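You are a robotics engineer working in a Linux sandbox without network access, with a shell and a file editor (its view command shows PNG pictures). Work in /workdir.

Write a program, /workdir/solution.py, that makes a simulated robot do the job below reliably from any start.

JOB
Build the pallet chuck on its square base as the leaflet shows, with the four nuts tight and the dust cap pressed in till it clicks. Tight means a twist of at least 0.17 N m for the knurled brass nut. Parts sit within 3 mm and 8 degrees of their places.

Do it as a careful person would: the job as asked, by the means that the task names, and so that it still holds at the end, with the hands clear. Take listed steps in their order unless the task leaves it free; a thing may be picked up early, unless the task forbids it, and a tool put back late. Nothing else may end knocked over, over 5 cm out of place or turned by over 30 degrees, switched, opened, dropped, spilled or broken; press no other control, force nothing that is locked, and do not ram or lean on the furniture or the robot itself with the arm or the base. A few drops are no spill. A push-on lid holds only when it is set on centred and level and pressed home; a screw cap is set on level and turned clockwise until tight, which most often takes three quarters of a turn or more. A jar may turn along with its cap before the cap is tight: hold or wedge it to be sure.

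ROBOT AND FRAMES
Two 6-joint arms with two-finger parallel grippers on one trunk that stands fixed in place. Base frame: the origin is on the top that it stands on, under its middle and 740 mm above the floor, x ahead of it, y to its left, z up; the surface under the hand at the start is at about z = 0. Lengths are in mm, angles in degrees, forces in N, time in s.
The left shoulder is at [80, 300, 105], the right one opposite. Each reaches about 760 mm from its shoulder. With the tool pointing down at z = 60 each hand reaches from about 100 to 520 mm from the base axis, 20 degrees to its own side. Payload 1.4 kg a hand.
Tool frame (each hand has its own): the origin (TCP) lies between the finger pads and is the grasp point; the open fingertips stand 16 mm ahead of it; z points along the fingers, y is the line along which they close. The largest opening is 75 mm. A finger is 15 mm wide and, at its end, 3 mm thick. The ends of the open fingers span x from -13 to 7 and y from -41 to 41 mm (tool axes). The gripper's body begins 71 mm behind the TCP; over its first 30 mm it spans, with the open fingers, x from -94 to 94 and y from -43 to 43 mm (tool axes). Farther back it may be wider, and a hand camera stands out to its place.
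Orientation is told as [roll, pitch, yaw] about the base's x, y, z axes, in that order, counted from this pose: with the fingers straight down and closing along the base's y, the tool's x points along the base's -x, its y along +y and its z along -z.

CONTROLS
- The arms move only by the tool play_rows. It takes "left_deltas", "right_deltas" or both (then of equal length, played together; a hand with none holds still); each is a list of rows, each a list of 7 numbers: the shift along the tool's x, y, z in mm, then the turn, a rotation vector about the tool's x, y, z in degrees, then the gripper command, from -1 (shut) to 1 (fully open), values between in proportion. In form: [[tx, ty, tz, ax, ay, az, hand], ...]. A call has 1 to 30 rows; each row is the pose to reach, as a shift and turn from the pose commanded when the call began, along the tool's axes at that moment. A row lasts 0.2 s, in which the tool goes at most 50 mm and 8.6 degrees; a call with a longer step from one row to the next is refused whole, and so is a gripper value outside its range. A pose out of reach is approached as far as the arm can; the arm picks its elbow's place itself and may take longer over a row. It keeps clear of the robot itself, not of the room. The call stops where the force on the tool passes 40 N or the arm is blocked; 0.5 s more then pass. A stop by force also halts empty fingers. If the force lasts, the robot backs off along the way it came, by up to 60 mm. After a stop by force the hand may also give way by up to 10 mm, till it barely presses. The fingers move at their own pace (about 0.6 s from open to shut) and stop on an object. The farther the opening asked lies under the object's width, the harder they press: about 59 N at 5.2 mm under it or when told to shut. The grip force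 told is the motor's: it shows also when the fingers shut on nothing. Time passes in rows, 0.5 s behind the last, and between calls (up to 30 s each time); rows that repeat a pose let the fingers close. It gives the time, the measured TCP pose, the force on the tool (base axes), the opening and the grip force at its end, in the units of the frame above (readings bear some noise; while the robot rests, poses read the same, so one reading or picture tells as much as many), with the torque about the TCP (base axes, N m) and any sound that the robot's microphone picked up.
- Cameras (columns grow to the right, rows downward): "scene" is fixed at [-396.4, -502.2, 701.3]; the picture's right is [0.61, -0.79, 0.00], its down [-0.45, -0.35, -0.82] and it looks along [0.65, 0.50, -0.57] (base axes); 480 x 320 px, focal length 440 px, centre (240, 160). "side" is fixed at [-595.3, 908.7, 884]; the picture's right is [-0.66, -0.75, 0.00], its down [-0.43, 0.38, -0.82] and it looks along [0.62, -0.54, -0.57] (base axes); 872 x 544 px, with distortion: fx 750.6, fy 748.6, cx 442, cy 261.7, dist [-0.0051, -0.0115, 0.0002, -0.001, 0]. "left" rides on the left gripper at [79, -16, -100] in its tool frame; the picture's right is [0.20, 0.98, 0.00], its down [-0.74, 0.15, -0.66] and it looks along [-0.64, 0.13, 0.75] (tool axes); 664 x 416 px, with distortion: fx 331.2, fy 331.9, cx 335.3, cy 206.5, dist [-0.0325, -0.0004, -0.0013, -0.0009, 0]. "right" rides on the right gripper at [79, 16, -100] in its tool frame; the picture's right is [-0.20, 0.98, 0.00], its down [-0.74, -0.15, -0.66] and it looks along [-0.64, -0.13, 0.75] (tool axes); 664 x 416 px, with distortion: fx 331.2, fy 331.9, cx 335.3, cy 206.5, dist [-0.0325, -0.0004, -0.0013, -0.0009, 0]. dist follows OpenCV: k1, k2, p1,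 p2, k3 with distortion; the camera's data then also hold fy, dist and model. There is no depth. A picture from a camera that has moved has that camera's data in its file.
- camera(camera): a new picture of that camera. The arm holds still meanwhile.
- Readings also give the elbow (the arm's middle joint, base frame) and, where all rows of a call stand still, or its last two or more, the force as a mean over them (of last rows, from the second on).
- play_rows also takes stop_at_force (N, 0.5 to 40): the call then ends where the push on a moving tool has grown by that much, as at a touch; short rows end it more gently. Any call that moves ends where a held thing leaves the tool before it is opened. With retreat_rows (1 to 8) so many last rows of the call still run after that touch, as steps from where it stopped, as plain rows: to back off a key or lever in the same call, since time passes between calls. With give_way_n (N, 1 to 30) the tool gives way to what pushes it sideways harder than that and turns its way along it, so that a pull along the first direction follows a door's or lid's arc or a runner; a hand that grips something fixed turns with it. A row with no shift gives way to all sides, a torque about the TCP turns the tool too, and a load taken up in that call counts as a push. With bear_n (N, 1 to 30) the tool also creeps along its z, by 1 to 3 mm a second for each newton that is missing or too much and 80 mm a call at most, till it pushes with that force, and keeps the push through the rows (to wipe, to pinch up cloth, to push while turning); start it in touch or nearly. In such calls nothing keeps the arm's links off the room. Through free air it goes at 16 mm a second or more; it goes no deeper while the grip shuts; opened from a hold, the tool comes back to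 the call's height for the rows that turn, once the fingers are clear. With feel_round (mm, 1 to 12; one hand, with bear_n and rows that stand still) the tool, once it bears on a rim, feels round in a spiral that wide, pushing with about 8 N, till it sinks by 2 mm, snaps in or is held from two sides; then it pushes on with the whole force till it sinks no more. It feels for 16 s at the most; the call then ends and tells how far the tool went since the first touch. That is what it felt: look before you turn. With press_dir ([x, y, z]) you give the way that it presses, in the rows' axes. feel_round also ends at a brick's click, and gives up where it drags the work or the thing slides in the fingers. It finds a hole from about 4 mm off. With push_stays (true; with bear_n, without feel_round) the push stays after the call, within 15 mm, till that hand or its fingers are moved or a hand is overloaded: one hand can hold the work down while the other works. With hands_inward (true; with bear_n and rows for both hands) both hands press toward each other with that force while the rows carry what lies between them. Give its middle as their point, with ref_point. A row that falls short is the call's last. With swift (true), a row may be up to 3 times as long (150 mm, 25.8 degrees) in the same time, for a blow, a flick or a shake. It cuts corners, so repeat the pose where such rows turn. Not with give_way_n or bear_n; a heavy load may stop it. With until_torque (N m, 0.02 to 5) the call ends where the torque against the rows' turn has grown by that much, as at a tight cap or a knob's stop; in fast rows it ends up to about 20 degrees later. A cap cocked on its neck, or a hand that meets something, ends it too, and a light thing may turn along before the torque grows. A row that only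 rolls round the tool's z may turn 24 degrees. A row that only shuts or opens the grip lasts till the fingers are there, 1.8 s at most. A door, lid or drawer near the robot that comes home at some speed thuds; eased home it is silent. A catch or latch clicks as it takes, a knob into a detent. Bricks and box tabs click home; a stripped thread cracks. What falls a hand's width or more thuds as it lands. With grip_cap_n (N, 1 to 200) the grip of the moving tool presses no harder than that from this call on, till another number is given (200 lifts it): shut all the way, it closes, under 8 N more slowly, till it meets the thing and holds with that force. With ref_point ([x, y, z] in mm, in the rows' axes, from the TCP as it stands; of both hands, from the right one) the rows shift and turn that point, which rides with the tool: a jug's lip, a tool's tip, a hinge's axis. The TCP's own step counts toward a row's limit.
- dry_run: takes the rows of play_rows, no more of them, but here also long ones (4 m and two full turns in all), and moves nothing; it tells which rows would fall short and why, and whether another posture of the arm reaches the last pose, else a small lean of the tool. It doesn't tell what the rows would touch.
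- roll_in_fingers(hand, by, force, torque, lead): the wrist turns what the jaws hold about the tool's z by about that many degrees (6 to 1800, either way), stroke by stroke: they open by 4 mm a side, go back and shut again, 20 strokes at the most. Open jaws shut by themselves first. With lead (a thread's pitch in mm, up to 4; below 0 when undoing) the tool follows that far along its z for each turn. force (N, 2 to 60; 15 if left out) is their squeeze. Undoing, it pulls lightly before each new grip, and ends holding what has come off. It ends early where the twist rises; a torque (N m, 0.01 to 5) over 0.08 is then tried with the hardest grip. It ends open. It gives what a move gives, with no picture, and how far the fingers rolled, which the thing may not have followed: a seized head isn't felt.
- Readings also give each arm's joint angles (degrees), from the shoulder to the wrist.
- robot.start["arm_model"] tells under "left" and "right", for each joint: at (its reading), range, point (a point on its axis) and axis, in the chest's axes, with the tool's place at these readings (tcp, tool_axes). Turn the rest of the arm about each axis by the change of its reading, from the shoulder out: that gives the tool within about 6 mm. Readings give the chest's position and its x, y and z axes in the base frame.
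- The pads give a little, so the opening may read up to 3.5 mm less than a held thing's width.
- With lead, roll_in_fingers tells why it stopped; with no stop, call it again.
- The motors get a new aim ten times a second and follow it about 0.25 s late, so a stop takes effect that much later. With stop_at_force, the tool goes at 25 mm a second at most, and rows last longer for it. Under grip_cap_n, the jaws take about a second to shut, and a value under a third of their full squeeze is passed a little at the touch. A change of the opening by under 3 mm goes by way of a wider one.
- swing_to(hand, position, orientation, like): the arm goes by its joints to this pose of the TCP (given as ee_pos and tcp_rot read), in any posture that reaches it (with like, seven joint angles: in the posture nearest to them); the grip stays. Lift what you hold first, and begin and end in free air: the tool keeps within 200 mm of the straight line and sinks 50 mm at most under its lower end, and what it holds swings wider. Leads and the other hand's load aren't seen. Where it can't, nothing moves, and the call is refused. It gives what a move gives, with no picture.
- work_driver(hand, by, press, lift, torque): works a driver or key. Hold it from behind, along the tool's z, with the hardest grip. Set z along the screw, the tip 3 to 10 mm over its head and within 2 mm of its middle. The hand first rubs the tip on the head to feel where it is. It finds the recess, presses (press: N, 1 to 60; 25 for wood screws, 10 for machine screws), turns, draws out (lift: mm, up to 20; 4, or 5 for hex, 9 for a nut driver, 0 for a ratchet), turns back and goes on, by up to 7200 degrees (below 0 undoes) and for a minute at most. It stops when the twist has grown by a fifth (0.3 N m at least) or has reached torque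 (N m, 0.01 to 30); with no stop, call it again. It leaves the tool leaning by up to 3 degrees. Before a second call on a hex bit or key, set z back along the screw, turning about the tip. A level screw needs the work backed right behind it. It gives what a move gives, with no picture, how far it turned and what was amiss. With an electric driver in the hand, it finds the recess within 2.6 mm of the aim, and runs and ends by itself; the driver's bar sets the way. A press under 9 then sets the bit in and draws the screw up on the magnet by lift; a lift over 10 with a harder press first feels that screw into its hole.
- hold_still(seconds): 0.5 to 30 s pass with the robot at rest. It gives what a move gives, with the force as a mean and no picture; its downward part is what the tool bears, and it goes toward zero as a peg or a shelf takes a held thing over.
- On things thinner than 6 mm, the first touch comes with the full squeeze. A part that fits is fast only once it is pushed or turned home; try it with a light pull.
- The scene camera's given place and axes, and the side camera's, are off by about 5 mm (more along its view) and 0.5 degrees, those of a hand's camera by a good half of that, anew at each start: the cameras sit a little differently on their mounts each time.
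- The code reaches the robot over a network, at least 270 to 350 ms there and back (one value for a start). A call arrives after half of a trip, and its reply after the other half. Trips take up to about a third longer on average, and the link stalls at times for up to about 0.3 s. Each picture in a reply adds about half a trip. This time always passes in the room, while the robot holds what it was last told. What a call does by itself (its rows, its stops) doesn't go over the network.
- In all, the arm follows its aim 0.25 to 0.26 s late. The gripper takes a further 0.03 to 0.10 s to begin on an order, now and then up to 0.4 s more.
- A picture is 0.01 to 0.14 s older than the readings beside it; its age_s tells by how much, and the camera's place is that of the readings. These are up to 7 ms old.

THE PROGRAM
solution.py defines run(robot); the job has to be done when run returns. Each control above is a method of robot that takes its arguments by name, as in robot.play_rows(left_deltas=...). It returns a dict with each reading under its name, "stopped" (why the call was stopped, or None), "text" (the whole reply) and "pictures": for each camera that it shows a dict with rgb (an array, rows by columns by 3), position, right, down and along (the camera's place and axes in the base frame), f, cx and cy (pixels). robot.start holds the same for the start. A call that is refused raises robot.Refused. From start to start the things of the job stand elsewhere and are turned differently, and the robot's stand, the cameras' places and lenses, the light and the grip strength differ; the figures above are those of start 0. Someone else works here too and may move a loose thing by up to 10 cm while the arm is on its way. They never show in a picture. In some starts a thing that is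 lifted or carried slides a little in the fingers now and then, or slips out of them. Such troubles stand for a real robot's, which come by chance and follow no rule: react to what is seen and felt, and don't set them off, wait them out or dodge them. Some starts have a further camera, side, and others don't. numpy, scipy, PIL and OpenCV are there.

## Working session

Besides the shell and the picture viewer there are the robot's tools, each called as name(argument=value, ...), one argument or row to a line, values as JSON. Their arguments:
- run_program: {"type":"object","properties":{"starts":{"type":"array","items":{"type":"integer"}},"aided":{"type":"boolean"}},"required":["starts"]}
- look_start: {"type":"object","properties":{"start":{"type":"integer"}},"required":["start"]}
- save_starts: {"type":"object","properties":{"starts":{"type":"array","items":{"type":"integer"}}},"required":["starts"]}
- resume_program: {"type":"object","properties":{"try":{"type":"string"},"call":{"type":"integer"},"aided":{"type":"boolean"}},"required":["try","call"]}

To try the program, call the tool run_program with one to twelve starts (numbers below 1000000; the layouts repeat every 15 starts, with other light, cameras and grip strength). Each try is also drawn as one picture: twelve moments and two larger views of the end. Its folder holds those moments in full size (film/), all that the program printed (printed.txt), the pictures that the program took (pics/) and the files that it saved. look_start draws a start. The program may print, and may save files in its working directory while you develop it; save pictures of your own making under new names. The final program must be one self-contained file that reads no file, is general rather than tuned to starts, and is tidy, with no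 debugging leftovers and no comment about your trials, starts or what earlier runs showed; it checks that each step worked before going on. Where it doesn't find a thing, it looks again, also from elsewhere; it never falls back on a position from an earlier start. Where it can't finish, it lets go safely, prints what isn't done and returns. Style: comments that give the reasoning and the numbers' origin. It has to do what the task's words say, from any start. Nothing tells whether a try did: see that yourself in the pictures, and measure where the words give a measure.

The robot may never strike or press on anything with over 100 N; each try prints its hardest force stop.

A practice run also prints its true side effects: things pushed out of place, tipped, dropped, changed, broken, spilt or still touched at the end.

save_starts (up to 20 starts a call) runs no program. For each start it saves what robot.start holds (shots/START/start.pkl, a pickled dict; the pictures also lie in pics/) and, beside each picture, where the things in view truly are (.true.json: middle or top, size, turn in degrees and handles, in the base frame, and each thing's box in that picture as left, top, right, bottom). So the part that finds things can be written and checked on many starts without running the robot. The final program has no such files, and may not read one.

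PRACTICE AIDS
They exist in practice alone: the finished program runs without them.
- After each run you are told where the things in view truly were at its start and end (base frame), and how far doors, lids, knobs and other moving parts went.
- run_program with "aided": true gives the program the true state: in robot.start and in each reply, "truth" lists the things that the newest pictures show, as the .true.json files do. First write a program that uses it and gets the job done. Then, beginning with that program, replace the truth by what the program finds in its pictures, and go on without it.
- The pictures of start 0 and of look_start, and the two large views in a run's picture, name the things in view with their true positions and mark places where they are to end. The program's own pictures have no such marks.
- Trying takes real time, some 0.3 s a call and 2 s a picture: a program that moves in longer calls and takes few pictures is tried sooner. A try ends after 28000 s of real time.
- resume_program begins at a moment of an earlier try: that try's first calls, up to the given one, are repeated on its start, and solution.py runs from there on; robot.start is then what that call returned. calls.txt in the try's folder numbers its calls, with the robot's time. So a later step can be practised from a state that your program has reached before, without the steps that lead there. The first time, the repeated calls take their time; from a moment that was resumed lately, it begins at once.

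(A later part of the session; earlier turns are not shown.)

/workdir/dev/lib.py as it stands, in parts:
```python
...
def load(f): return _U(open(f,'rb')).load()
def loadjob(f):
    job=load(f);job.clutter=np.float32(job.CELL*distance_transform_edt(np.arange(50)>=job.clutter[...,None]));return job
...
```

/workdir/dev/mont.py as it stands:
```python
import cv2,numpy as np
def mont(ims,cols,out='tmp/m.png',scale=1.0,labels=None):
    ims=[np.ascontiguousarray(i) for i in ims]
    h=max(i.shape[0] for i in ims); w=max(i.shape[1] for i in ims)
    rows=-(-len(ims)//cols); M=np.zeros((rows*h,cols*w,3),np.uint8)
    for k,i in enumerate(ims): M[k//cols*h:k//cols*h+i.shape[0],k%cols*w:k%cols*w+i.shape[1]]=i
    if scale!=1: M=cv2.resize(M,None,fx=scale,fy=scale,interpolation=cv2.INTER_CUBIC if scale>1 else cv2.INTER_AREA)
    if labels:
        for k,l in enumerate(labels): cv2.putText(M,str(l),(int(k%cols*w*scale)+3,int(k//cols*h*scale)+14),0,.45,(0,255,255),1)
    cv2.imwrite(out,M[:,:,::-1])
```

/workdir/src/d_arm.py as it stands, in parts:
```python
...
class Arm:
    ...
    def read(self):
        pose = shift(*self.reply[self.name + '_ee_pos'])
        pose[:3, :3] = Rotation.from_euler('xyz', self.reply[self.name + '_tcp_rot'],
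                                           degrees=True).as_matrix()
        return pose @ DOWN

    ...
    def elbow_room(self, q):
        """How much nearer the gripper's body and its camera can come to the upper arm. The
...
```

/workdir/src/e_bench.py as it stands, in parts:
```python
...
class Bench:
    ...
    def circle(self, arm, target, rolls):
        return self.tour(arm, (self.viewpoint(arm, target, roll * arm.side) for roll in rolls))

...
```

```bash
cd /workdir && cat src/f_job.py
```

```text
# -------------------------------------------------------------------------------- planning

TIP = shift(7, 0, 16.5)  # the fingertips' corner on the camera's side, in the tool frame

# A step of the leaflet. seats: the parts' poses on the base. entry: the height at which a
# part first meets what guides it. The fingers close on `width`, `rim` beside the part's axis
# and with their tips `low` above its underside, and they squeeze with `force`.
Step = namedtuple('Step', 'kind seats entry width rim low force')
NUTS = Step(NUT, [shift(*xy, 76) for xy in STUDS], 81, 22, 0, 2, 30)
CAPPING = Step(CAP, [shift(z=77)], 85, 22, 0, 11, 40)
STEPS = (
    Step(SEAL, [shift(z=22)], 32, 14.3, 41.7, 0, 30),
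    Step(SPRING, [shift(*xy, 21.7) for xy in POCKETS], 32, 12, 0, 13, 30),
    Step(BARREL, [shift(z=26)], 32, 15, 41, 21, 200),
    Step(PISTON, [shift(z=47.3)], 60, 28, 0, 11, 200),
    Step(CAGE, [shift(z=57)], 72, 40, 0, 4, 40),
    Step(COVER, [shift(z=60.2)], 81, 58, 0, 11, 200),
    NUTS,
    Step(KEY, [turn(z=90 * i) @ shift(45, 0, 64.3) for i in range(4)], 70.3, 12, 0, 11, 40),
    CAPPING)

# take: the tool's pose in the thing's frame. seat: where that frame is to go, on the base.
Plan = namedtuple('Plan', 'cost arm thing take width seat')


class Planner(Bench):
    """Chooses the arm, the hold and the way."""

    def __init__(self, robot):
        super().__init__(robot)
        self.shunned = []  # (arm, posture) in which the present part has given trouble

    @staticmethod
    def holds(step):
        """The ways to hold a part: (tool's pose in the part's frame, width, cost). Far
        places take fingers that are tilted outward, and those at an arm's foot inward."""
        for tilt in (0, 8, 16, 24, 32, 38, -12, -24, -33):
            low = step.low + 12.4 * math.sin(math.radians(max(0, -tilt)))  # the tip's width
            for yaw, rim in product((0, 90) if step.kind is KEY else [0], {step.rim, -step.rim}):
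                yield (turn(z=yaw) @ shift(tilt / 12 - 7.5, rim, low) @ turn(y=-tilt) @ DOWN
                       @ inv(TIP), 20 if yaw else step.width, (tilt / 12) ** 2 + 2 * (tilt < 0))

    def strain(self, arm, tool, rise, body, without):
        """What speaks against a pose of the tool that is come to from `rise` above."""
        low = arm.flaws.posture(tool)
        high = None if low is None else arm.flaws.posture(shift(z=rise) @ tool)
        if high is None:
            return math.inf
        margin = min(arm.linkage.margin(low), arm.linkage.margin(high))
        links = np.linspace(*arm.linkage.joints(low)[[0, 3], :2], 20)  # as seen from above
        points = apply(tool, body)
        gaps = self.clearance(points, without)
        far = body[:, 2] < -15  # away from the fingertips, the top itself is in the way too
        gaps[far] = np.minimum(gaps, points[:, 2])[far] - 5
        return (max(0, 8 - margin) ** 2 / 4 + max(0, 4 - gaps.min()) ** 2 / 2
                + (max(0, 20 - min(arm.elbow_room(low), arm.elbow_room(high))) / 8) ** 2
                + (max(0, 105 - norm(links, axis=1).min()) / 8) ** 2  # the camera pole
                + (low[5] / 90) ** 2
                + (norm(tool[:2, 3] - arm.linkage.foot[:2]) / 450) ** 2
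                + sum(8 * math.exp(-(norm(low - q) / 25) ** 2)
                      for other, q in self.shunned if other is arm))

    def plan(self, step, things, seats, rise):
        """The easiest way for one arm to bring one of the things to one of the seats."""
        period = step.kind.period or 15
        turns = [turn(z=yaw) for yaw in range(0, 360, period)]
        # The cover is square, but its ring may be gripped at any heading.
        headings = [turn(z=yaw) for yaw in range(0, 1 if step.kind is KEY else period, 15)]
        plans = []
        for arm, heading, (hold, width, cost) in product(self.arms, headings, self.holds(step)):
            hold = heading @ hold
            wide, narrow = (hand_points(arm, width + spare) for spare in (14, 3))
            take, thing, same = min(
                ((self.strain(arm, thing.pose @ same @ hold, 30, wide, thing), thing, same)
                 for thing in things for same in turns), key=first)
            if take < math.inf:
                put, seat = min(
                    ((self.strain(arm, self.base.pose @ seat @ alike @ hold, rise, narrow, thing),
                      seat @ alike) for seat in seats for alike in turns), key=first)
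                plans.append(Plan(cost + take + put, arm, thing, same @ hold, width,
                                  seat @ inv(same)))
        return min(plans, key=first, default=Plan(math.inf, *[None] * 5))

    def free_spots(self, kind, ideal, without=None):
        """A few bare places near a point that have room for a part, as poses on the base."""
        points = square(240, 12).reshape(-1, 3) + ideal * [1, 1, 0]
        cells = (points - self.CORNER).T[:2] / self.CELL
        room = np.minimum(self.clearance(points + 5 * UP, without), self.CELL * map_coordinates(
            distance_transform_edt(self.bare), cells, order=1)) - kind.shape.radius
        costs = norm((points - ideal)[:, :2], axis=1) - 6 * np.minimum(room, 30)
        costs[room < 5], spots = math.inf, []
        while len(spots) < 6 and costs.min() < math.inf:
            spots.append(points[costs.argmin()])
            costs[norm(points - spots[-1], axis=1) < 60] = math.inf
        return [inv(self.base.pose) @ shift(*spot) for spot in spots]

    def route(self, step, things, seats, detour):
        """The plan for the next carry, and whether it ends on the base. A part that no one
        hold brings there with ease is first set down between the arms."""
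        # The finger inside the seal meets the boss, so the seal is let go from there.
        seats = [upright(seat, step.entry) if step.kind is SEAL else seat for seat in seats]
        rise = self.passing(step) - seats[0][2, 3]
        direct = self.plan(step, things, seats, rise)
        routes = [(direct.cost, direct, True)]
        if direct.cost > 16 and detour:
            for spot in self.free_spots(step.kind, np.array([240, 0, 0])):
                there = self.plan(step, things, [spot], 30)
                onward = self.plan(step, [Thing(step.kind, self.base.pose @ spot)], seats, rise)
                routes.append((there.cost + onward.cost + 8, there, False))
        cost, plan, final = min(routes, key=first)
        if cost > 150:
            raise Trouble(f'no arm can get at the {step.kind.name}')
        say('PLAN', step.kind.name, cost, direct.cost, final, plan.arm.name, plan.thing.pose[:2, 3], 180 - tilt_of(plan.take), plan.width)  # dev
        return plan, final

    @staticmethod
    def passing(step):
        """The height at which a part arrives over its seat; rings stay above the studs."""
        return 91 if step.rim else step.entry + 12

    def stroke(self, nut):
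        """The longest clockwise stroke round a nut: the arm, and its tool's poses on the nut."""
        strokes = []
        for arm, (hold, _, cost) in product(self.arms, self.holds(NUTS)):
            body, pose = hand_points(arm, 36), self.base.pose @ upright(nut.pose, 70)
            ahead, takes = bearing(pose[:3, 3] - arm.linkage.foot) - yaw_of(pose), []
            for yaw in range(120, -121, -12):
                take = turn(z=ahead + yaw) @ hold
                takes = takes + [take] if self.strain(arm, pose @ take, 26, body, nut) < 12 else []
                strokes.append((cost - len(takes), arm, takes))
        _, arm, takes = min(strokes, key=first)
        if len(takes) < 3:
            raise Trouble('no arm has room to turn the nut')
        return arm, takes
```

```bash
cd /workdir && cat src/g_job.py
```

```text
# -------------------------------------------------------------------------------- handling

class Handler(Planner):
    """Picks parts and puts them down, watching them and the base all the while."""

    def pick(self, step, plan):
        arm, thing, kind = plan.arm, plan.thing, step.kind
        others = self.solids(thing)
        above = kind.shape.height - step.low + 4
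        arm.asked, arm.force = min(75, plan.width + 14), 200
        self.travel(arm, arm.reach(shift(z=above + 12) @ thing.pose @ plan.take))
        for rise, shifts, tolerance in ((above, square(13, .6), 2), (0, square(2, .5), .7)):
            view = arm.look()
            fit = view.tinted(kind).search(kind.shape, [upright(thing.pose, thing.rests)], shifts,
                                           (3, 3, .7, .3, .3, 5 if kind.period else .01), others)
            trace('pick', view, [(kind.shape, fit.pose)], fit, between(thing.pose, fit.pose))  # dev
            if fit.score < .35:
                self.forget(thing)
                raise Trouble(f'the {kind.name} is not where it was')
            thing.pose = upright(fit.pose, fit.pose[2, 3])
            arm.settle(shift(z=rise) @ thing.pose @ plan.take, tolerance)
        arm.grip(0, step.force)
        say('grip', between(thing.pose @ plan.take, arm.tool), state(arm))  # dev
        self.forget(thing)
        if not -4 < arm.opening - plan.width < 3:  # the pads give by up to 3.5 mm
            raise Trouble(f'the fingers missed the {kind.name}')
        arm.held = Thing(kind, inv(plan.take))
        arm.held.pose[::2, 3] = (inv(arm.tool) @ thing.pose)[::2, 3]  # the pads centre it in y
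        arm.lift(30)
        arm.hang_free()
        self.see_held(arm, arm.look(), fresh=True)

    def see_held(self, arm, view, fresh=False):
        """Finds how the part lies in the fingers. As they shut it may roll along the pads;
        later it may slide down between them, and turn about their line."""
        kind, part = arm.held.kind, arm.tool @ arm.held.pose
        if arm.opening < 5:
            raise Trouble(f'the {kind.name} has slipped out of the fingers')
        pivot = arm.tool @ shift(z=10)
        pivot = pivot @ turn(y=bearing((part[:3, 2] @ pivot[:3, :3])[[2, 0]])) @ DOWN
        shape = Stack([(kind.shape, inv(pivot) @ part)])
        others = [(Hull(finger), arm.tool) for finger in
                  fingers(np.vstack([FINGER, FINGER_ROOT]), arm.opening)]
        others.append((self.built(), self.base.pose))
        seen = view.unblocked().tinted(kind)
        lean = .3 if kind.shape.radius < 15 else 1.5
        xs, zs = (np.arange(-5, 5.1, .4), [0]) if fresh else ([-1, 0, 1], np.arange(-12, 6, .5))
        angles = (0,) if kind is SPRING else (0, -4, 4, -8, 8)  # too little shows of a spring
        still = seen.fit(shape, pivot, (.5, .15, .2, lean, 1, lean), others, reaches=(3, 2, 2))
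        moved = seen.search(shape, [pivot @ turn(y=angle) for angle in angles],
                            np.array([x * pivot[:3, 0] + z * UP for x in xs for z in zs]),
                            (1, .15, .3 if fresh else 2, lean, 2, lean), others, tries=3)
        fit = moved if moved.score > still.score + (0 if fresh else .07) else still
        trace('held', view, [(shape, fit.pose)], fit, still.score, between(pivot, fit.pose))  # dev
        arm.held.pose = inv(arm.tool) @ fit.pose @ shape[0][1]

    def see_base(self, arm, view):
        """Measures the base anew, as this camera sees it; tells if it is still about there."""
        others = [(arm.held.kind.shape, arm.tool @ arm.held.pose)] if arm.held else []
        built = self.built()
        for shifts, yaws in ((square(4, .5), [0]), (square(16, 1), range(-12, 13, 4))):
            fit = view.search(built, [upright(self.base.pose, 0) @ turn(z=yaw) for yaw in yaws],
                              shifts, (3, 3, 2, .3, .3, 2), others)
            trace('base', view, [(built, fit.pose)] + others, fit, between(self.base.pose, fit.pose))  # dev
            if fit.shown < .15:
                return True  # the held part hides it, so there is nothing to learn
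            if fit.score > .42:
                self.base.pose = fit.pose
                return True
        return False

    def find_base(self, arm):
        """Looks for the base, with all that is on it, as far as it may have been moved."""
        built, old = self.built(), upright(self.base.pose, 0)
        for view in self.circle(arm, old[:3, 3] + 40 * UP, (0, -70, 70)):
            fit = view.search(built, [old @ turn(z=yaw) for yaw in range(-48, 49, 8)],
                              square(120, 2.5), (5, 5, 2, .3, .3, 5), tries=4, reaches=(6, 4, 3, 2))
            trace('refind', view, [(built, fit.pose)], fit, between(self.base.pose, fit.pose))  # dev
            if fit.score > .45 and fit.shown > .3:
                self.base.pose = fit.pose
                return

    def observe(self, arm):
        view = arm.look()
        if arm.held:
            self.see_held(arm, view)
        if not self.see_base(arm, view):
            self.find_base(arm)
            raise Trouble('the base is not where it was')
        return view

    def over(self, arm, seat, z):
        """The tool's pose that has the held part over its seat, at a height on the base."""
        return self.base.pose @ shift(z=z - seat[2, 3]) @ seat @ inv(arm.held.pose)

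    def height(self, arm):
        return (inv(self.base.pose) @ arm.tool @ arm.held.pose)[2, 3]

    def approach(self, step, arm, seat):
        if step.kind is COVER:  # held over the base, the cover hides all of it
            self.travel(arm, arm.eased(self.over(arm, seat, 105) @ shift(0, 110 * arm.side, 0)))
            self.observe(arm)
        self.travel(arm, arm.reach(self.over(arm, seat, self.passing(step))) + arm.hang)
        self.observe(arm)
        if step.rim:
            arm.settle(self.over(arm, seat, self.passing(step) - 3), 2)
            arm.settle(self.over(arm, seat, 52), 1)
        arm.settle(self.over(arm, seat, step.entry + 6), 1)

    def sink(self, arm, seat, bottom):
        """Lowers the held part, rubbing where it stops too high; tells if it got down."""
        rubs = [4, 7]
        for _ in range(25):
            before = self.height(arm)
            if before < bottom + .5:
                break
            arm.line(self.over(arm, seat, max(before - 4, bottom - 1.5)), 3)
            say('down', self.height(arm), offset(self, arm, seat), state(arm))  # dev
            if before - self.height(arm) < .5:
                if before < bottom + 2 or not rubs:
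                    break
                arm.rub(self.over(arm, seat, before - 2.5), rubs.pop(0))
                say('rub', self.height(arm), offset(self, arm, seat), state(arm))  # dev
        return self.height(arm) < bottom + 2.5

    def insert(self, step, arm, seat):
        self.approach(step, arm, seat)
        # The cap's catch holds it up halfway, till it is pressed.
        bottom = step.entry - 4.5 if step.kind is CAP else seat[2, 3]
        for _ in range(4):
            self.observe(arm)
            arm.settle(self.over(arm, seat, step.entry + 2.5), .4)
            say('above', self.height(arm), offset(self, arm, seat), state(arm))  # dev
            if self.sink(arm, seat, bottom):
                return
            if step.kind is CAP and _ == 1: return  # dev
            arm.line(self.over(arm, seat, step.entry + 6))
        raise Trouble(f'the {step.kind.name} does not go in')

    def set_down(self, arm, spot):
        """Stands the held part on the top."""
        self.travel(arm, arm.reach(self.over(arm, spot, 20)) + arm.hang)
        self.see_held(arm, arm.look())
        arm.settle(self.over(arm, spot, 5), 2)
        for _ in range(6):  # till it stands
            before = self.height(arm)
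            arm.line(self.over(arm, spot, before - 3.5), 3)
            say('down', self.height(arm), state(arm))  # dev
            if before - self.height(arm) < .7:
                break
        pose = arm.tool @ arm.held.pose
        thing = Thing(arm.held.kind, upright(pose, 0))
        arm.let_go()
        self.loose.append(thing)
        self.last_seen = None

    def set_aside(self, arm):
        """Puts a part that could not be fitted on the nearest free place, for a new hold."""
        body, hold = hand_points(arm, arm.opening + 6), inv(arm.held.pose)
        ideal = (arm.tool[:3, 3] + arm.linkage.foot + [260, 0, 0]) / 2
        spots = [spot @ turn(z=yaw) for spot in self.free_spots(arm.held.kind, ideal)
                 for yaw in range(0, 360, 15)]
        if not spots:
            raise Trouble(f'there is no room to put the {arm.held.kind.name} down')
        self.set_down(arm, min(spots, key=lambda spot: self.strain(
            arm, self.base.pose @ spot @ hold, 30, body, None)))


# ------------------------------------------------------------------------------------- job

class Job(Handler):
    """Goes through the leaflet, checks each step, and starts it afresh after any trouble."""
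    TRIES, TROUBLES = 9, 45  # for one action, and in all: past these it is a lost cause
    SEATED = 70.55  # a nut's height on the cover
    TIGHT = .27  # N m beyond the friction: the .17 asked for and the reading's scatter

    def __init__(self, robot):
        super().__init__(robot)
        self.troubles = 0
        self.friction = {arm: [] for arm in self.arms}  # twists read on nuts that turn freely

    def persist(self, action, *arguments):
        self.shunned = []
        for tries in range(self.TRIES):
            try:
                if tries:
                    self.recover()
                else: checkpoint(self)  # dev
                return action(*arguments)
            except Trouble as trouble:
                say('TROUBLE', trouble, self.active.q)  # dev
                self.troubles += 1
                if (tries + 1 == self.TRIES or self.troubles > self.TROUBLES
                        or isinstance(trouble, Hopeless)):
                    raise
                print(f'Trying again: {trouble}.')
                self.shunned.append((self.active, self.goal))

    def recover(self):
        """Leaves the working hand empty and in free air."""
        arm = self.active
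        if arm.held:
            self.last_seen = arm.tool[:3, 3] * [1, 1, 0]
            arm.grip(0, arm.force)  # empty fingers now shut all the way
        if arm.held and arm.opening > 5:
            arm.lift(25)
            self.set_aside(arm)
        else:
            arm.let_go()

    def free_seats(self, step):
        return [seat for seat in step.seats if not any(
            thing.kind is step.kind and thing.gap(seat) < 5 for thing in self.fitted)]

    def confirm(self, kind, seat, view, least):
        """Counts a part as fitted if the view shows it in its seat."""
        thing = Thing(kind, seat)
        self.fitted.append(thing)
        if self.see_base(view.shot.arm, view):
            pose = self.base.pose @ seat
            proud = 9 if kind is CAP else 3  # the cap is yet to be pressed home
            fit = view.tinted(kind).search(kind.shape, [pose], np.outer(range(-1, proud), UP),
                                           (.4, .4, 1.5, 2, 2, 2), self.solids(thing))
            off = between(pose, fit.pose)
            trace('done', view, [(kind.shape, fit.pose)], fit, off)  # dev
            if fit.score > least and fit.shown > .25 and all(abs(off[:5]) < [3, 3, proud, 8, 8]):
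                self.last_seen = None
                return True
        self.fitted.remove(thing)
        return False

    def look_round(self, step):
        """Looks for a lost part round the place where it was last seen. It may have fallen
        right into its seat."""
        near, self.last_seen = self.last_seen, None
        arm = min(self.arms, key=lambda arm: norm(near - arm.linkage.foot))
        views = list(self.circle(arm, near, (-70, 0, 70)))
        self.gather(views, [step.kind], self.solids())
        if self.missing(step.kind) and self.base.gap(shift(*near)) < 120:
            self.find_base(arm)
            for view, seat in product(views, self.free_seats(step)):
                if self.confirm(step.kind, seat, view, .5):
                    break

    def fit_part(self, step):
        """Brings one part of a step to its seat."""
        seats = self.free_seats(step)
        if self.last_seen is not None:
            self.look_round(step)
            if len(self.free_seats(step)) < len(seats):
                return
        for detour in (True, False):
            plan, final = self.route(step, self.find(step.kind), seats, detour)
            self.pick(step, plan)
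            if final:
                break
            self.set_down(plan.arm, plan.seat)
        self.insert(step, plan.arm, plan.seat)
        self.last_seen = self.base.pose[:3, 3]
        plan.arm.let_go()
        if not self.confirm(step.kind, upright(plan.seat, seats[0][2, 3]), plan.arm.look(), .4):
            raise Trouble(f'the {step.kind.name} does not show in its place')

    def see_nut(self, arm, nut):
        """Measures how high a nut is on its stud."""
        view = self.observe(arm)
        fit = view.search(NUT.shape, [self.base.pose @ upright(nut.pose, self.SEATED)],
                          np.outer(np.arange(-1.6, 8, .4), UP), (.1, .1, 3, .3, .3, .01),
                          self.solids(nut))
        trace('nut', view, [(NUT.shape, fit.pose)], fit, (inv(self.base.pose) @ fit.pose)[2, 3], arm.robot.time)  # dev
        if fit.score < .35:
            raise Trouble('the nut does not show on its stud')
        nut.pose = upright(nut.pose, (inv(self.base.pose) @ fit.pose)[2, 3])

    def twist(self, arm, nut, take, limit):
        """Twists a nut with the hardest grip, up to a torque; returns the torques read. The
        wrist gives way by a degree for each .18 N m, so such small steps cannot overdo it."""
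        arm.grip(0)
        torques = []
        for angle in (2.5, 5, 7.5, 10):
            arm.play([arm.reach(self.base.pose @ nut.pose @ turn(z=-angle) @ take)])
            say('twist', angle, np.array(arm.reply[arm.name + '_moment']) * 100, (arm.q - arm.aim)[5], state(arm))  # dev
            torques.append(arm.twist)
            if arm.twist > limit:
                break
        return torques

    def screw(self, nut, tight):
        """Turns a nut down stroke by stroke, till it is tight or else just off the cover."""
        arm, takes = self.stroke(nut)
        say('STROKE', arm.name, len(takes), 180 - tilt_of(takes[0]))  # dev
        arm.asked, arm.force = 36, 200
        self.travel(arm, arm.reach(shift(z=20) @ self.base.pose @ nut.pose @ takes[0]))
        self.see_nut(arm, nut)
        arm.settle(self.base.pose @ nut.pose @ takes[0], 1.2)
        lead = (len(takes) - 1) * 12 / 360  # of a stroke; the thread's pitch is 1 mm
        stuck = False
        for count in range(int(10 / lead)):
            left = nut.pose[2, 3] - self.SEATED
            if not tight and left < (2 if stuck else lead + .1):
                break
            if left > 2 and count == 1:
                self.friction[arm] += self.twist(arm, nut, takes[0], .6)
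            elif left < (2 if stuck or not count else .5):
                limit = self.TIGHT + np.median(self.friction[arm] or .1)
                if self.twist(arm, nut, takes[0], limit)[-1] > limit:
                    break
            # A light grip slips before the nut is tight, so these strokes can be swift.
            there, back = ([arm.reach(shift(z=-press) @ self.base.pose @ nut.pose @ take)
                            for take in takes[:-1:2] + takes[-1:]] for press in (2, 0))
            arm.asked, arm.force = 0, 20
            arm.play([arm.aim] + there[1:], swift=True)
            say('stroke', np.array(arm.reply[arm.name + '_moment']) * 100, state(arm), arm.robot.time)  # dev
            arm.asked, arm.force = 36, 200
            arm.play([arm.aim] + back[-2::-1], swift=True)
            nut.pose = shift(z=-lead) @ nut.pose
            if count % 3 == 2 or left < 2:
                self.see_nut(arm, nut)
                stuck = nut.pose[2, 3] - self.SEATED > left - lead / 3
        else:
            raise Trouble('the nut does not get tight')
        arm.let_go()

    def tighten_nuts(self):
        """Crosswise, twice round. The first nut is left loose at first: tightened alone it
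        would lever the cover up over the barrel's rim."""
        nuts = [thing for xy in STUDS for thing in self.fitted
                if thing.kind is NUT and thing.gap(shift(*xy)) < 5]
        for count, nut in enumerate(nuts * 2):
            self.persist(self.screw, nut, count > 0)

    def press_cap(self):
        """Presses the cap down by its knob, ever harder, till the catch is heard."""
        cap, options = self.fitted[-1], []
        for arm, (hold, width, cost), yaw in product(self.arms, self.holds(CAPPING),
                                                     range(0, 360, 15)):
            take = turn(z=yaw) @ shift(z=2) @ hold
            options.append((cost + self.strain(arm, self.base.pose @ cap.pose @ take, 20,
                                               hand_points(arm, width + 14), cap), arm, take))
        _, arm, take = min(options, key=first)
        arm.asked, arm.force = CAPPING.width + 14, 200
        self.travel(arm, arm.reach(shift(z=20) @ self.base.pose @ cap.pose @ take))
        self.observe(arm)
        tool = self.base.pose @ cap.pose @ take
        arm.settle(tool, 1)
        arm.grip(0)
        # The arm presses with about 1 N for each mm; at 40 N it would stop by itself.
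        for depth in range(6, 61, 3):
            arm.play([arm.reach(shift(z=-depth) @ tool)], 3)
            say('press', depth, between(tool, arm.tool), state(arm))  # dev
            if arm.clicked or arm.push > 35:
                break
        arm.let_go()
        if not arm.clicked:
            raise Trouble('the dust cap does not click')

    def build(self):
        """Does the job, and returns what is left undone."""
        undone = [f'{step.kind.name} not fitted' for step in STEPS]
        try:
            self.persist(self.survey)
            for step in STEPS:
                for arm in self.arms:
                    arm.clicked = False
                for _ in step.seats:
                    self.persist(self.fit_part, step)
                if step is NUTS:
                    undone[0] = 'nuts not tight'
                    self.tighten_nuts()
                if step is CAPPING and not any(arm.clicked for arm in self.arms):
                    undone[0] = 'dust cap not pressed home'
                    self.persist(self.press_cap)
                undone.pop(0)
        except Trouble as trouble:
            print(f'Giving up: {trouble}.')
        return undone

    def stand_clear(self):
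        """Puts down what a hand still holds, and takes both hands away from the work."""
        if self.active.held or self.active.asked == 0:
            self.recover()
        for arm in self.arms:
            self.park(arm)


def run(robot):
    job = Job(robot)
    undone = job.build()
    try:
        job.troubles = 0
        job.persist(job.stand_clear)
    except Trouble as trouble:
        undone.append(f'hands not clear ({trouble})')
    print('Not done: ' + ', '.join(undone) + '.' if undone else 'The chuck is built.')
```

```bash
cd /workdir && cat dev/build.py dev/tail.py dev/lib.py dev/ed.py && ls dev tmp/*.py
```

```text
"""python dev/build.py [final] limit=MINUTES [exp=FILE] [resume=runs/X/state_N.pkl]"""
import sys,glob,zlib,base64,re
a=dict((x.split('=')+[1])[:2] for x in sys.argv[1:])
s='\n\n\n'.join(open(f).read().strip('\n') for f in sorted(glob.glob('/workdir/src/*.py')))+'\n'
if 'final' in a: s=''.join(l for l in s.splitlines(True) if not l.rstrip().endswith('# dev'))
else:
    s+=open('/workdir/dev/tail.py').read()
    s+='RESUME = '+(repr((int(re.findall(r'state_(\d+)',a['resume'])[0]),base64.b64encode(zlib.compress(open(a['resume'],'rb').read())))) if 'resume' in a else 'None')+'\n'
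    s+=f'LIMIT = {int(a["limit"])*60}\n'
    if 'exp' in a: s+=open(a['exp']).read()
compile(s,'solution.py','exec');open('/workdir/solution.py','w').write(s);print(len(s.splitlines()),'lines',len(s),'bytes')


# ---- development hooks
cv2.setNumThreads(1)
import pickle, os, time, traceback, io, sys
np.set_printoptions(suppress=True, precision=1, linewidth=200, legacy='1.25')
_T0 = time.time(); _N = [0, 0]; _LOG = open('log.txt', 'w'); _R = []
def say(*a):
    print(f'{_N[0]}', *[f'{x:.2f}' if isinstance(x, (float, np.floating)) else ' '.join(str(x).split()) if isinstance(x, np.ndarray) else x for x in a], file=_LOG, flush=True)
def state(arm):
    lag = (arm.linkage.forward(arm.q) - arm.linkage.forward(arm.aim))[:3, 3]
    return ' '.join(f'lag{lag} F{np.array(arm.reply[arm.name + "_wrist_force"]).round()} w{arm.opening}'.split())
def offset(job, arm, seat):
    return (DOWN[:3, :3] @ arm.tool[:3, :3].T @ ((arm.tool @ arm.held.pose - job.base.pose @ shift(z=job.height(arm) - seat[2, 3]) @ seat)[:3, 3]))[:2]
def trace(tag, v, items, fit=None, *more):
    say(tag, *((fit.score, fit.shown) if fit else ()), *more)
    _N[1] += 1
    os.makedirs('tr', exist_ok=True)
    v2 = dict(pose=v.pose, focal=v.focal, centre=v.centre, distortion=v.distortion, open=np.packbits(v.open > .5), png=cv2.imencode('.png', v.rgb)[1] if getattr(v, 'saved', None) is None else v.saved)
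    name = f'tr/{_N[0]:04d}_{_N[1]:04d}_{tag}.pkl'
    if getattr(v, 'saved', None) is None: v.saved = name
    arm = v.shot.arm
    _dump((v2, items, dict(arm=arm.name, tool=arm.tool, opening=arm.opening, wood=arm.window.wood)), name)
class _P(pickle.Pickler):
    def persistent_id(self, o):
        if isinstance(o, _Proxy): return 'robot'
        if isinstance(o, type) and globals().get(o.__name__) is o and o.__module__ == __name__: return 'c' + o.__name__
        for i, k in enumerate(KINDS):
            if o is k: return f'k{i}'
            if o is k.shape: return f's{i}'
class _U(pickle.Unpickler):
    def persistent_load(self, p):
        return _R[0] if p == 'robot' else globals()[p[1:]] if p[0] == 'c' else KINDS[int(p[1:])] if p[0] == 'k' else KINDS[int(p[1:])].shape
def _dump(o, name):
    with open(name, 'wb') as f: _P(f).dump(o)
def checkpoint(job):
    if job.clutter is None: return
    for a in job.arms:
        for k in ('rgb', 'light', 'grain', 'colours'): a.window.__dict__.pop(k, None)
    c = job.clutter; job.clutter = np.uint8((c == 0).sum(2))
    _dump(job, f'state_{_N[0]}.pkl'); job.clutter = c
    say('CHECKPOINT real', round(time.time() - _T0), 'sim', round(_R[0].time), 'cpu', round(time.process_time()), 'MB', __import__('resource').getrusage(0).ru_maxrss // 1024)
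class _Abort(BaseException): pass
class _Proxy:
    def __init__(self, r): self.r = r; self.start = r.start; self.Refused = r.Refused; self.time = 0; self.txt = open('texts.txt', 'w')
    def __getattr__(self, k):
        def call(**kw):
            if time.time() - _T0 > LIMIT: raise _Abort('GUARD: real time is up')
            try: rep = getattr(self.r, k)(**kw)
            except self.Refused as e:
                say('REFUSED', k, e); raise
            _N[0] += 1; self.time = rep.get('time', self.time)
            extra = [l for l in rep['text'].split('\n') if not l.startswith(('left_', 'right_', 'chest', 'time'))]
            print(_N[0], k, {a: b for a, b in kw.items() if 'deltas' not in a}, extra, file=self.txt, flush=True)
            if rep.get('stopped') or 'sound' in rep['text'] or (k != 'dry_run' and any('joints allow' not in l and l != 'taken' for l in extra)): say('  !!', k, extra)
            return rep
        return call
_run = run
def run(robot):
    say('ENV', {k: v for k, v in os.environ.items() if 'THREADS' in k}, cv2.getNumThreads())
    robot = _Proxy(robot); _R.append(robot)
    try:
        if RESUME:
            job = _U(io.BytesIO(__import__('zlib').decompress(__import__('base64').b64decode(RESUME[1])))).load(); _N[0] = RESUME[0]
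            job.clutter = np.float32(job.CELL * distance_transform_edt(np.arange(50) >= job.clutter[..., None]))
            (globals().get('experiment') or Job.build)(job)
        elif 'experiment' in globals():
            experiment(Job(robot))
        else: _run(robot)
    except (Exception, _Abort):
        say(traceback.format_exc()); print(traceback.format_exc()[-300:])
    say('END real', round(time.time() - _T0), 'sim', round(robot.time))
import pickle,glob,sys,time,os
sys.path.insert(0,'/workdir/dev')
from mont import mont
for _f in sorted(glob.glob('/workdir/src/*.py')): exec(compile(open(_f).read(),_f,'exec'))
np.set_printoptions(suppress=True,precision=2,linewidth=200,legacy='1.25')
def readpose(r,h):
    T=shift(*r[h+'_ee_pos']);T[:3,:3]=Rotation.from_euler('xyz',r[h+'_tcp_rot'],degrees=True).as_matrix();return T@DOWN
def campose(p):
    T=shift(*p['position']);T[:3,:3]=Rotation.from_matrix(np.array([p['right'],p['down'],p['along']]).T).as_matrix();return T
def draw(v,items,scale=2,crop=None,mask=False,flip=True):
    im=v.rgb.copy()
    if mask: im[v.open<.5]=im[v.open<.5]//2+np.uint8([0,0,90])
    im=cv2.resize(im,None,fx=scale,fy=scale,interpolation=cv2.INTER_CUBIC);U=[]
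    for k,(sh,T) in enumerate(items):
        rows=v.edges(sh,T)[0];uv=(v.project(apply(T,rows[:,:3]))+.5)*scale-.5
        for u in uv: cv2.circle(im,(int(round(u[0])),int(round(u[1]))),1 if scale>2 else 0,[(0,255,0),(255,0,255),(0,255,255)][k%3],-1)
    if crop:
        sh,T=items[0];c=(v.project(apply(T,[0,0,sh.height/2]))*scale).astype(int)
        x=np.clip(c[0]-crop//2,0,im.shape[1]-crop);y=np.clip(c[1]-crop//2,0,im.shape[0]-crop);im=im[y:y+crop,x:x+crop]
    return im[::-1,::-1]
def truthposes(st,log=()):
    out=[]
    for t in st['truth']+[t for l in log for t in l['c'].get('truth',[])]:
        k=[k for k in KINDS if k.name in t['name']]
        if not k: continue
        k=k[0];T=shift(*t['centre'][:2],k.rests)@turn(z=t['yaw'])@shift(0,6.5*(k is BASE))
        if not any(k is k2 and norm(T[:2,3]-T2[:2,3])<5 for k2,T2 in out): out.append((k,T))
    return out
class _U(pickle.Unpickler):
    def persistent_load(self, p):
        return None if p == 'robot' else globals()[p[1:]] if p[0] == 'c' else KINDS[int(p[1:])] if p[0] == 'k' else KINDS[int(p[1:])].shape
def load(f): return _U(open(f,'rb')).load()
def loadjob(f):
    job=load(f);job.clutter=np.float32(job.CELL*distance_transform_edt(np.arange(50)>=job.clutter[...,None]));return job
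def loadtr(f):
    d,items,m=load(f);png=d['png']
    if isinstance(png,str): png=load(os.path.join(os.path.dirname(os.path.dirname(f)),png))[0]['png']
    v=View(dict(rgb=cv2.imdecode(png,1),f=d['focal'][0],fy=d['focal'][1],cx=d['centre'][0]+.5,cy=d['centre'][1]+.5,dist=d['distortion']),d['pose'],m['wood'])
    v.open=np.float32(np.unpackbits(d['open']).reshape(v.open.shape));return v,items,m
def say(*a): print(*a)
def trace(tag,v,items,fit=None,*more): print(tag,*(np.round([fit.score,fit.shown],2) if fit else ()),*more)
def state(a): return ''
def checkpoint(j): pass
def sub(f,a,b,n=1):
    f='/workdir/'+f;s=open(f).read(); assert s.count(a)>=1,(f,a); assert n==0 or s.count(a)==1,('many',f,a); open(f,'w').write(s.replace(a,b))
def cut(f,a,b,new):
    f='/workdir/'+f;s=open(f).read();i=s.index(a);j=s.index(b,i+1) if b else len(s);open(f,'w').write(s[:i]+new+s[j:])
tmp/a.py
tmp/b.py
tmp/c.py
tmp/d.py
tmp/d1.py
tmp/d2.py
tmp/d3.py
tmp/d4.py
tmp/d5.py
tmp/e.py
tmp/ed1.py
tmp/f.py
tmp/f1.py
tmp/f2.py
tmp/f3.py
tmp/f4.py
tmp/fake.py
tmp/g.py
tmp/h.py
tmp/i.py
tmp/j.py
tmp/k.py
tmp/l.py
tmp/m1.py
tmp/m2.py
tmp/m3.py
tmp/m4.py
tmp/m5.py
tmp/m6.py
tmp/m7.py
tmp/m8.py
tmp/m9.py
tmp/n1.py
tmp/n2.py
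tmp/n3.py
tmp/n4.py
tmp/o1.py
tmp/o2.py
tmp/o3.py
tmp/p1.py
tmp/sp.py
tmp/sp2.py
tmp/v1.py
tmp/x1.py
tmp/x2.py
tmp/x3.py
tmp/x4.py
tmp/x5.py
tmp/x6.py
tmp/x7.py

dev:
brief.py
build.py
e1.py
e2.py
ed.py
ex.py
kin.py
lib.py
mock.py
mon.sh
mont.py
replay.py
show.py
stat.py
tail.py
vis.py
```

```bash
cd /workdir && cat dev/mock.py dev/show.py dev/brief.py dev/replay.py; tail -40 solution.py
```

```text
"""Offline run of the job's logic with perfect vision and following."""
exec(open('/workdir/dev/lib.py').read())
cv2.setNumThreads(1)
S=[int(x) for x in sys.argv[1:]] or [0,2,5,6,7,8,9,10,11,12,13,14]
def trace(*a): pass
def offset(*a): return ''
class V:
    def __init__(s,arm): s.shot=type('S',(),dict(arm=arm))
    def tinted(s,k): return s
    def unblocked(s): return s
    def fit(s,shape,p,*a,**k): return Fit(p,.8,.8,None)
    def search(s,shape,ps,*a,**k): return Fit(ps[len(ps)//2] if len(ps)>5 else ps[0],.8,.8,None)
def one(s):
    global say
    out=[]
    def say(*a):
        if a[0]=='PLAN': out.append(f'{a[1][-4:]}:{a[5][0]}{a[2]:.0f}'+('' if a[4] else f'(RELAY {a[3]:.0f})')+(f'/{a[7]:.0f}' if a[7]>1 else '')+(f'@{a[6].round()}' if a[2]>20 else ''))
        if a[0]=='STROKE': out.append(f'S{a[1][0]}{a[2]}')
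        if a[0] in('TROUBLE','SKIP'): out.append(f'!!{a[1]}')
    b=pickle.load(open(f'/workdir/tmp/bench{s}.pkl','rb'));job=Job.__new__(Job);job.__dict__=b.__dict__
    job.__dict__.update(active=job.arms[0],last_seen=None,shunned=[],troubles=0,friction={a:[] for a in job.arms},survey=lambda:None,ghosts=[],goal=None)
    h=(job.clutter==0).sum(2);cells=job.CORNER+6*np.moveaxis(np.indices((170,280,1))[...,0],0,-1)
    for a in job.arms: h*=(abs(cells-a.linkage.foot)[...,:2]>[48,112]).any(2)
    job.clutter=np.float32(6*distance_transform_edt(np.arange(50)>=h[...,None]))
    for t in job.loose+[job.base]: t.kind=[k for k in KINDS if k.name==t.kind.name][0]
    class R:
        time=0;n=0;width=0
        class Refused(Exception): pass
        def play_rows(r,grip_cap_n,swift,**k):
            (h,rows),=k.items();h=h[:-7];r.n+=1;prev=np.eye(4)
            for row in rows:
                d=between(prev,step(row[:6]));prev=step(row[:6])
                assert norm(d[:3])<=(150 if swift else 50) and norm(d[3:])<=(25.8 if swift else 8.6) and -1<=row[6]<=1,d
            r.time+=.2*len(rows)+.85;T=cmd[h]=cmd[h]@prev;w=(rows[-1][6]+1)*37.5
            nut=getattr(r,'nut',None)
            return {h+'_ee_pos':T[:3,3],h+'_tcp_rot':Rotation.from_matrix((T@DOWN)[:3,:3]).as_euler('xyz',degrees=True),h+'_gripper_width':w or r.width,'stopped':None,
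                'text':'click' if job.fitted and job.fitted[-1].kind is CAP and T[2,3]<95 else '',h+'_wrist_force':[0,0,0],h+'_moment':[0,0,.5 if nut and nut.pose[2,3]<70.6 else .03]}
    r=R();cmd={}
    for a in job.arms:
        a.robot=r;a.clicked=False;a.aim=a.q=a.perch(35*a.side,190,0);cmd[a.name]=a.linkage.forward(a.aim);a.look=lambda a=a:V(a)
    pick=job.pick
    def p(step,plan): r.width=plan.width-1;pick(step,plan)
    def see_nut(arm,nut): r.nut=nut;nut.pose=upright(nut.pose,max(70.55,nut.pose[2,3]))
    job.pick=p;job.see_nut=see_nut;job.sweep=lambda a:[];t0=time.time()
    u=job.build();job.stand_clear()
    print(s,job.base.pose[:2,3].round(),u,r.n,'calls',round(r.time),'s; cpu',round(time.time()-t0),' '.join(out),'\n',flush=True)
if __name__=='__main__':
    from multiprocessing import Pool
    Pool(2).map(one,S,1)
"""python dev/show.py RUN pattern... [s=scale c=crop n=cols raw=1]"""
exec(open('/workdir/dev/lib.py').read())
if os.path.exists("/workdir/tmp/m.png"): os.remove("/workdir/tmp/m.png")
a=dict(x.split('=') for x in sys.argv[2:] if '=' in x);pats=[x for x in sys.argv[2:] if '=' not in x]
fs=[f for p in pats for f in sorted(glob.glob(f'/workdir/runs/{sys.argv[1]}/tr/{p}*.pkl'))]
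ims=[];L=[]
for f in fs:
    v,items,m=loadtr(f);sc=float(a.get('s',2));c=int(a.get('c',0))
    im=cv2.resize(v.rgb,None,fx=sc,fy=sc,interpolation=cv2.INTER_CUBIC);cen=np.array([332,208])*sc
    for k,(sh,T) in enumerate(items):
        rows=v.edges(sh,T,[it for j,it in enumerate(items) if j!=k])[0]
        if not len(rows): continue
        uv=(v.project(apply(T,rows[:,:3]))+.5)*sc-.5
        if k==0: cen=(uv.max(0)+uv.min(0))/2
        if 'raw' not in a:
            for u in uv: cv2.circle(im,(int(round(u[0])),int(round(u[1]))),1 if sc>2 else 0,[(0,255,0),(255,0,255),(0,255,255)][k%3],-1)
    if 'tip' in a: cen=v.project(apply(m['tool'],[0,0,15]))*sc
    if c:
        x=int(np.clip(cen[0]-c//2,0,im.shape[1]-c));y=int(np.clip(cen[1]-c//2,0,im.shape[0]-c));im=im[y:y+c,x:x+c]
    ims.append(im[::-1,::-1]);L.append(f.split('/')[-3].split('start')[1]+':'+os.path.basename(f)[:-4])
mont(ims,int(a.get('n',4)),labels=L);print(len(ims))
"""python dev/brief.py RUN from to : compact log"""
import sys,re
out=[]
for l in open(f'/workdir/runs/{sys.argv[1]}/log.txt',errors='ignore'):
    w=l.split()
    if not w or not w[0].isdigit() or not int(sys.argv[2])<=int(w[0])<=int(sys.argv[3]): continue
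    br=[' '.join(x.split()) for x in re.findall(r'\[([^\]]*)\]',l)];t=w[1]
    if t=='!!' or t=='CHECKPOINT': continue
    if t in('down','rub'): out.append(f'{t[0]}{float(w[2]):.1f}'+(f'/F{br[-1].split()[-1]}' if 'F' in sys.argv else ''))
    elif t=='above': out.append(f'A{float(w[2]):.1f}({br[0]})')
    elif t=='held': b=br[0].split();out.append(f'\n {w[0]}held{w[2]}/{w[4]}({b[0]} {b[2]} {b[4]})')
    elif t=='base': out.append(f'base{w[2]}')
    elif t=='grip': out.append(f'grip({" ".join(br[0].split()[:3])}){w[-1]}')
    elif t=='pick': out.append(f'{w[0]}pick{w[2]}({" ".join(br[0].split()[:3])})')
    else: out.append('\n'+' '.join(w)[:120])
print(re.sub(r'\b0\.','.',' '.join(out)))
exec(open('dev/lib.py').read())
cv2.setNumThreads(1)
S=[0,2,5,6,7,8,9,10,11,12,13,14]
def say(*a): pass
def job(s):
    st,log,_=pickle.load(open(f'runs/006_start{s}/log.pkl','rb'));t0=time.time()
    class R:
        start=st
        def camera(r,camera): return r.c
    r=R();b=Bench(r);A={a.name:a for a in b.arms}
    def view(l): r.c=l['c'];A[l['h']].note(l['r']);return A[l['h']].look()
    b.sweep=lambda aside:[view(l) for l in log if l['tag']=='survey']
    q={h:[[l for l in log if l['tag']=='base' and l['h']==h][i] for i in(0,1,4,5)] for h in A}
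    b.circle=lambda a,*_:(view(l) for l in q[a.name])
    b.survey();tr=truthposes(st,log);E=[];bad=[]
    for k,T in tr:
        d=min([t.gap(T) for t in [b.base]+b.loose if t.kind is k],default=999);E.append(d)
        if d>5: bad.append((k.name,T[:2,3],round(d)))
    print(s,round(time.time()-t0),len(b.loose),len(tr),[sum(x[0].arm is a for x in b.base.sightings) for a in b.arms],'err',np.median(E).round(1),bad,'few',[(t.kind.name,t.pose[:2,3].round(),len(t.sightings)) for t in b.loose if len(t.sightings)<2],flush=True)
    for a in b.arms: a.robot=None
    del b.sweep,b.circle
    pickle.dump(b,open(f'tmp/bench{s}.pkl','wb'))
    h=(b.clutter==0).sum(2);im=np.dstack([np.where(h>0,np.clip(70+h*12,0,255),0),b.bare*70,h*0]).astype(np.uint8);im=cv2.resize(im,None,fx=2,fy=2,interpolation=0)
    for t in [b.base]+b.loose:
        p=((t.pose[:3,3]-b.CORNER)/3).astype(int);cv2.circle(im,(int(p[1]),int(p[0])),int(t.kind.shape.prisms[0].a/3),(255,255,0) if t.kind is NUT else (255,255,255),1)
    return im[::-1,::-1]
if __name__=='__main__':
    from multiprocessing import Pool
    mont(Pool(2).map(job,S,1),3,labels=S)
            extra = [l for l in rep['text'].split('\n') if not l.startswith(('left_', 'right_', 'chest', 'time'))]
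            print(_N[0], k, {a: b for a, b in kw.items() if 'deltas' not in a}, extra, file=self.txt, flush=True)
            if rep.get('stopped') or 'sound' in rep['text'] or (k != 'dry_run' and any('joints allow' not in l and l != 'taken' for l in extra)): say('  !!', k, extra)
            return rep
        return call
_run = run
def run(robot):
    say('ENV', {k: v for k, v in os.environ.items() if 'THREADS' in k}, cv2.getNumThreads())
    robot = _Proxy(robot); _R.append(robot)
    try:
        if RESUME:
            job = _U(io.BytesIO(__import__('zlib').decompress(__import__('base64').b64decode(RESUME[1])))).load(); _N[0] = RESUME[0]
            job.clutter = np.float32(job.CELL * distance_transform_edt(np.arange(50) >= job.clutter[..., None]))
            (globals().get('experiment') or Job.build)(job)
        elif 'experiment' in globals():
            experiment(Job(robot))
        else: _run(robot)
    except (Exception, _Abort):
        say(traceback.format_exc()); print(traceback.format_exc()[-300:])
    say('END real', round(time.time() - _T0), 'sim', round(robot.time))
RESUME = None
LIMIT = 600
def experiment(job):
    rng = np.random.default_rng(int(abs(job.arms[0].q[1]) * 1e6) % 100000); out = []
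    for _ in range(60000):
        if len(out) >= 700: break
        arm = job.arms[rng.integers(2)]
        swing, r, z, roll = rng.uniform(-110, 110), rng.choice([77, rng.uniform(65, 130), rng.uniform(65, 260)]), rng.choice([18, 28, 38, 48, 70, 100, 140]), rng.uniform(-150, 150)
        tilt = rng.choice([0, 0, 0, 8, 24, 43, -12, -24, -33, -38])
        T = shift(*arm.linkage.foot) @ turn(z=swing) @ shift(r, 0, z - 16.5) @ turn(z=roll) @ turn(y=-tilt) @ DOWN @ shift(z=-16.5)
        q = arm.linkage.inverse(T)
        if arm.linkage.margin(q) < 2 or not -25 < arm.elbow_room(q) < 45: continue
        mid = arm.linkage.inverse(shift(*arm.linkage.foot) @ turn(z=q[0]) @ shift(240, 0, 150) @ DOWN); mid[5] = q[5]
        way = list(np.linspace(arm.q, mid, 3))[1:] + [q]
        rows = [[*map(float, between(arm.linkage.forward(arm.aim), arm.linkage.forward(p))), 0.] for p in way]
        try: rep = arm.robot.dry_run(**{arm.name + '_deltas': rows})
        except arm.robot.Refused: continue
        out.append((arm.name, q, rep['text'], arm.mount, (swing, r, z, roll, tilt), list(rep)))
        if len(out) % 50 == 0: pickle.dump(out, open('dry.pkl', 'wb'))
    raise SystemExit
```

```bash
cd /workdir && export OMP_NUM_THREADS=1 OPENBLAS_NUM_THREADS=1 && cat > tmp/q1.py <<'EOF'
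exec(open('dev/lib.py').read())
import re,collections
D=[]
for f in glob.glob('runs/018_start*/dry.pkl'): D+=pickle.load(open(f,'rb'))
print(len(D),D[0][5])
C=collections.Counter(re.sub(r'-?\d+\.\d+|\d\d+','N',d[2]) for d in D)
for t,c in C.most_common(20): print(c,repr(t[:400]))
EOF
python tmp/q1.py
```

```text
2100 ['stopped', 'text', 'every row is in reach', 'truth', 'pictures']
1053 'every row is in reach'
233 "left hand would fall short: row 3 (row 3: the arm would meet the robot's body; short by N mm and N degrees; no clear posture reaches the last pose from here)"
222 "right hand would fall short: row 3 (row 3: the arm would meet the robot's body; short by N mm and N degrees; no clear posture reaches the last pose from here)"
189 "left hand would fall short: row 3 (row 3: the arm would meet the robot's body; short by N mm and N degrees; no clear posture reaches the last pose from here; it does with the tool turned by [N, N, N] degrees about the base axes)"
175 "right hand would fall short: row 3 (row 3: the arm would meet the robot's body; short by N mm and N degrees; no clear posture reaches the last pose from here; it does with the tool turned by [N, N, N] degrees about the base axes)"
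38 "left hand would fall short: row 2, 3 (row 2: the arm would meet the robot's body; short by N mm and N degrees; no clear posture reaches the last pose from here)"
32 "left hand would fall short: row 2, 3 (row 2: the arm would meet the robot's body; short by N mm and N degrees; no clear posture reaches the last pose from here; it does with the tool turned by [N, N, N] degrees about the base axes)"
29 "right hand would fall short: row 2, 3 (row 2: the arm would meet the robot's body; short by N mm and N degrees; no clear posture reaches the last pose from here)"
20 'right hand would fall short: row 2, 3 (row 2: joint 6 at its end (1 is at the shoulder); short by N mm and N degrees; another posture of the arm reaches the last pose)'
18 'left hand would fall short: row 2, 3 (row 2: joint 6 at its end (1 is at the shoulder); short by N mm and N degrees; another posture of the arm reaches the last pose)'
17 "right hand would fall short: row 2, 3 (row 2: the arm would meet the robot's body; short by N mm and N degrees; no clear posture reaches the last pose from here; it does with the tool turned by [N, N, N] degrees about the base axes)"
16 "left hand would fall short: row 2, 3 (row 2: the arm would meet the robot's body; short by N mm and N degrees; another posture of the arm reaches the last pose)"
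15 "right hand would fall short: row 2, 3 (row 2: the arm would meet the robot's body; short by N mm and N degrees; another posture of the arm reaches the last pose)"
11 'right hand would fall short: row 2, 3 (row 2: joint 6 at its end (1 is at the shoulder); short by N mm and N degrees; no clear posture reaches the last pose from here; it does with the tool turned by [N, N, N] degrees about the base axes)'
10 "left hand would fall short: row 3 (row 3: the arm would meet the robot's body; short by N mm and N degrees; another posture of the arm reaches the last pose)"
6 'left hand would fall short: row 2, 3 (row 2: joint 6 at its end (1 is at the shoulder); short by N mm and N degrees; no clear posture reaches the last pose from here; it does with the tool turned by [N, N, N] degrees about the base axes)'
5 "right hand would fall short: row 3 (row 3: the arm would meet the robot's body; short by N mm and N degrees; another posture of the arm reaches the last pose)"
3 "right hand would fall short: row 2 (row 2: the arm would meet the robot's body; short by N mm and N degrees; another posture of the arm reaches the last pose)"
2 'right hand would fall short: row 2, 3 (row 2: joint 6 at its end (1 is at the shoulder); short by N mm and N degrees; no clear posture reaches the last pose from here)'
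2 'left hand would fall short: row 2, 3 (row 2: joint 6 at its end (1 is at the shoulder); short by N mm and N degrees; no clear posture reaches the last pose from here)'
```

```bash
cd /workdir && export OMP_NUM_THREADS=1 OPENBLAS_NUM_THREADS=1 && cat > tmp/q1.py <<'EOF'
exec(open('dev/lib.py').read())
import re,collections
D=[]
for f in glob.glob('runs/018_start*/dry.pkl'): D+=pickle.load(open(f,'rb'))
D=[d for d in D if 'row 2' not in d[2]]
job=loadjob(sorted(glob.glob('runs/017_start41/state_*.pkl'))[0]);A={a.name:a for a in job.arms}
print(A['left'].linkage.links,A['left'].linkage.foot,A['left'].linkage.limits,A['left'].linkage.hand)
Q=np.array([d[1] for d in D]);ok=np.array(['every' in d[2] for d in D]);P=np.array([d[4] for d in D]);side=np.array([A[d[0]].side for d in D])
room=np.array([A[d[0]].elbow_room(d[1]) for d in D])
for lo in range(-25,45,5):
    m=(room>=lo)&(room<lo+5);print(lo,m.sum(),ok[m].mean().round(2))
pickle.dump((Q,ok,P,side,room),open('tmp/dry.pkl','wb'))
# picture: per tilt, roll vs r, coloured by ok, size by z
ims=[]
for tilt in (0,8,24,43,-12,-24,-33,-38):
    im=np.full((400,600,3),255,np.uint8)
    for p,o,s in zip(P,ok,side):
        if p[4]==tilt: cv2.circle(im,(int(300+2*p[3]*s),int(2*(p[1]-60))),int(1+p[2]/25),(0,160,0) if o else (220,0,0),1 if p[0]*s>-50 else -1)
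    ims.append(im)
mont(ims,3,labels=[0,8,24,43,-12,-24,-33,-38])
EOF
python tmp/q1.py
```

```text
[105.1  +20.j   264.07  +0.01j  60.  +244.97j -74.06  +0.05j] [ 60. 300.   0.] [[-173.  -88.  -62. -178.  -88. -118.]
 [ 148.  118.   85.   -2.   88.  118.]] [[  -1.      0.      0.    -44.07]
 [   0.      1.      0.     -0.04]
 [   0.      0.     -1.   -166.3 ]
 [   0.      0.      0.      1.  ]]
-25 280 0.14
-20 257 0.26
-15 199 0.4
-10 163 0.49
-5 162 0.57
0 131 0.76
5 103 0.8
10 109 0.83
15 101 0.87
20 82 0.85
25 76 0.92
30 72 0.92
35 69 0.94
40 59 0.95
```

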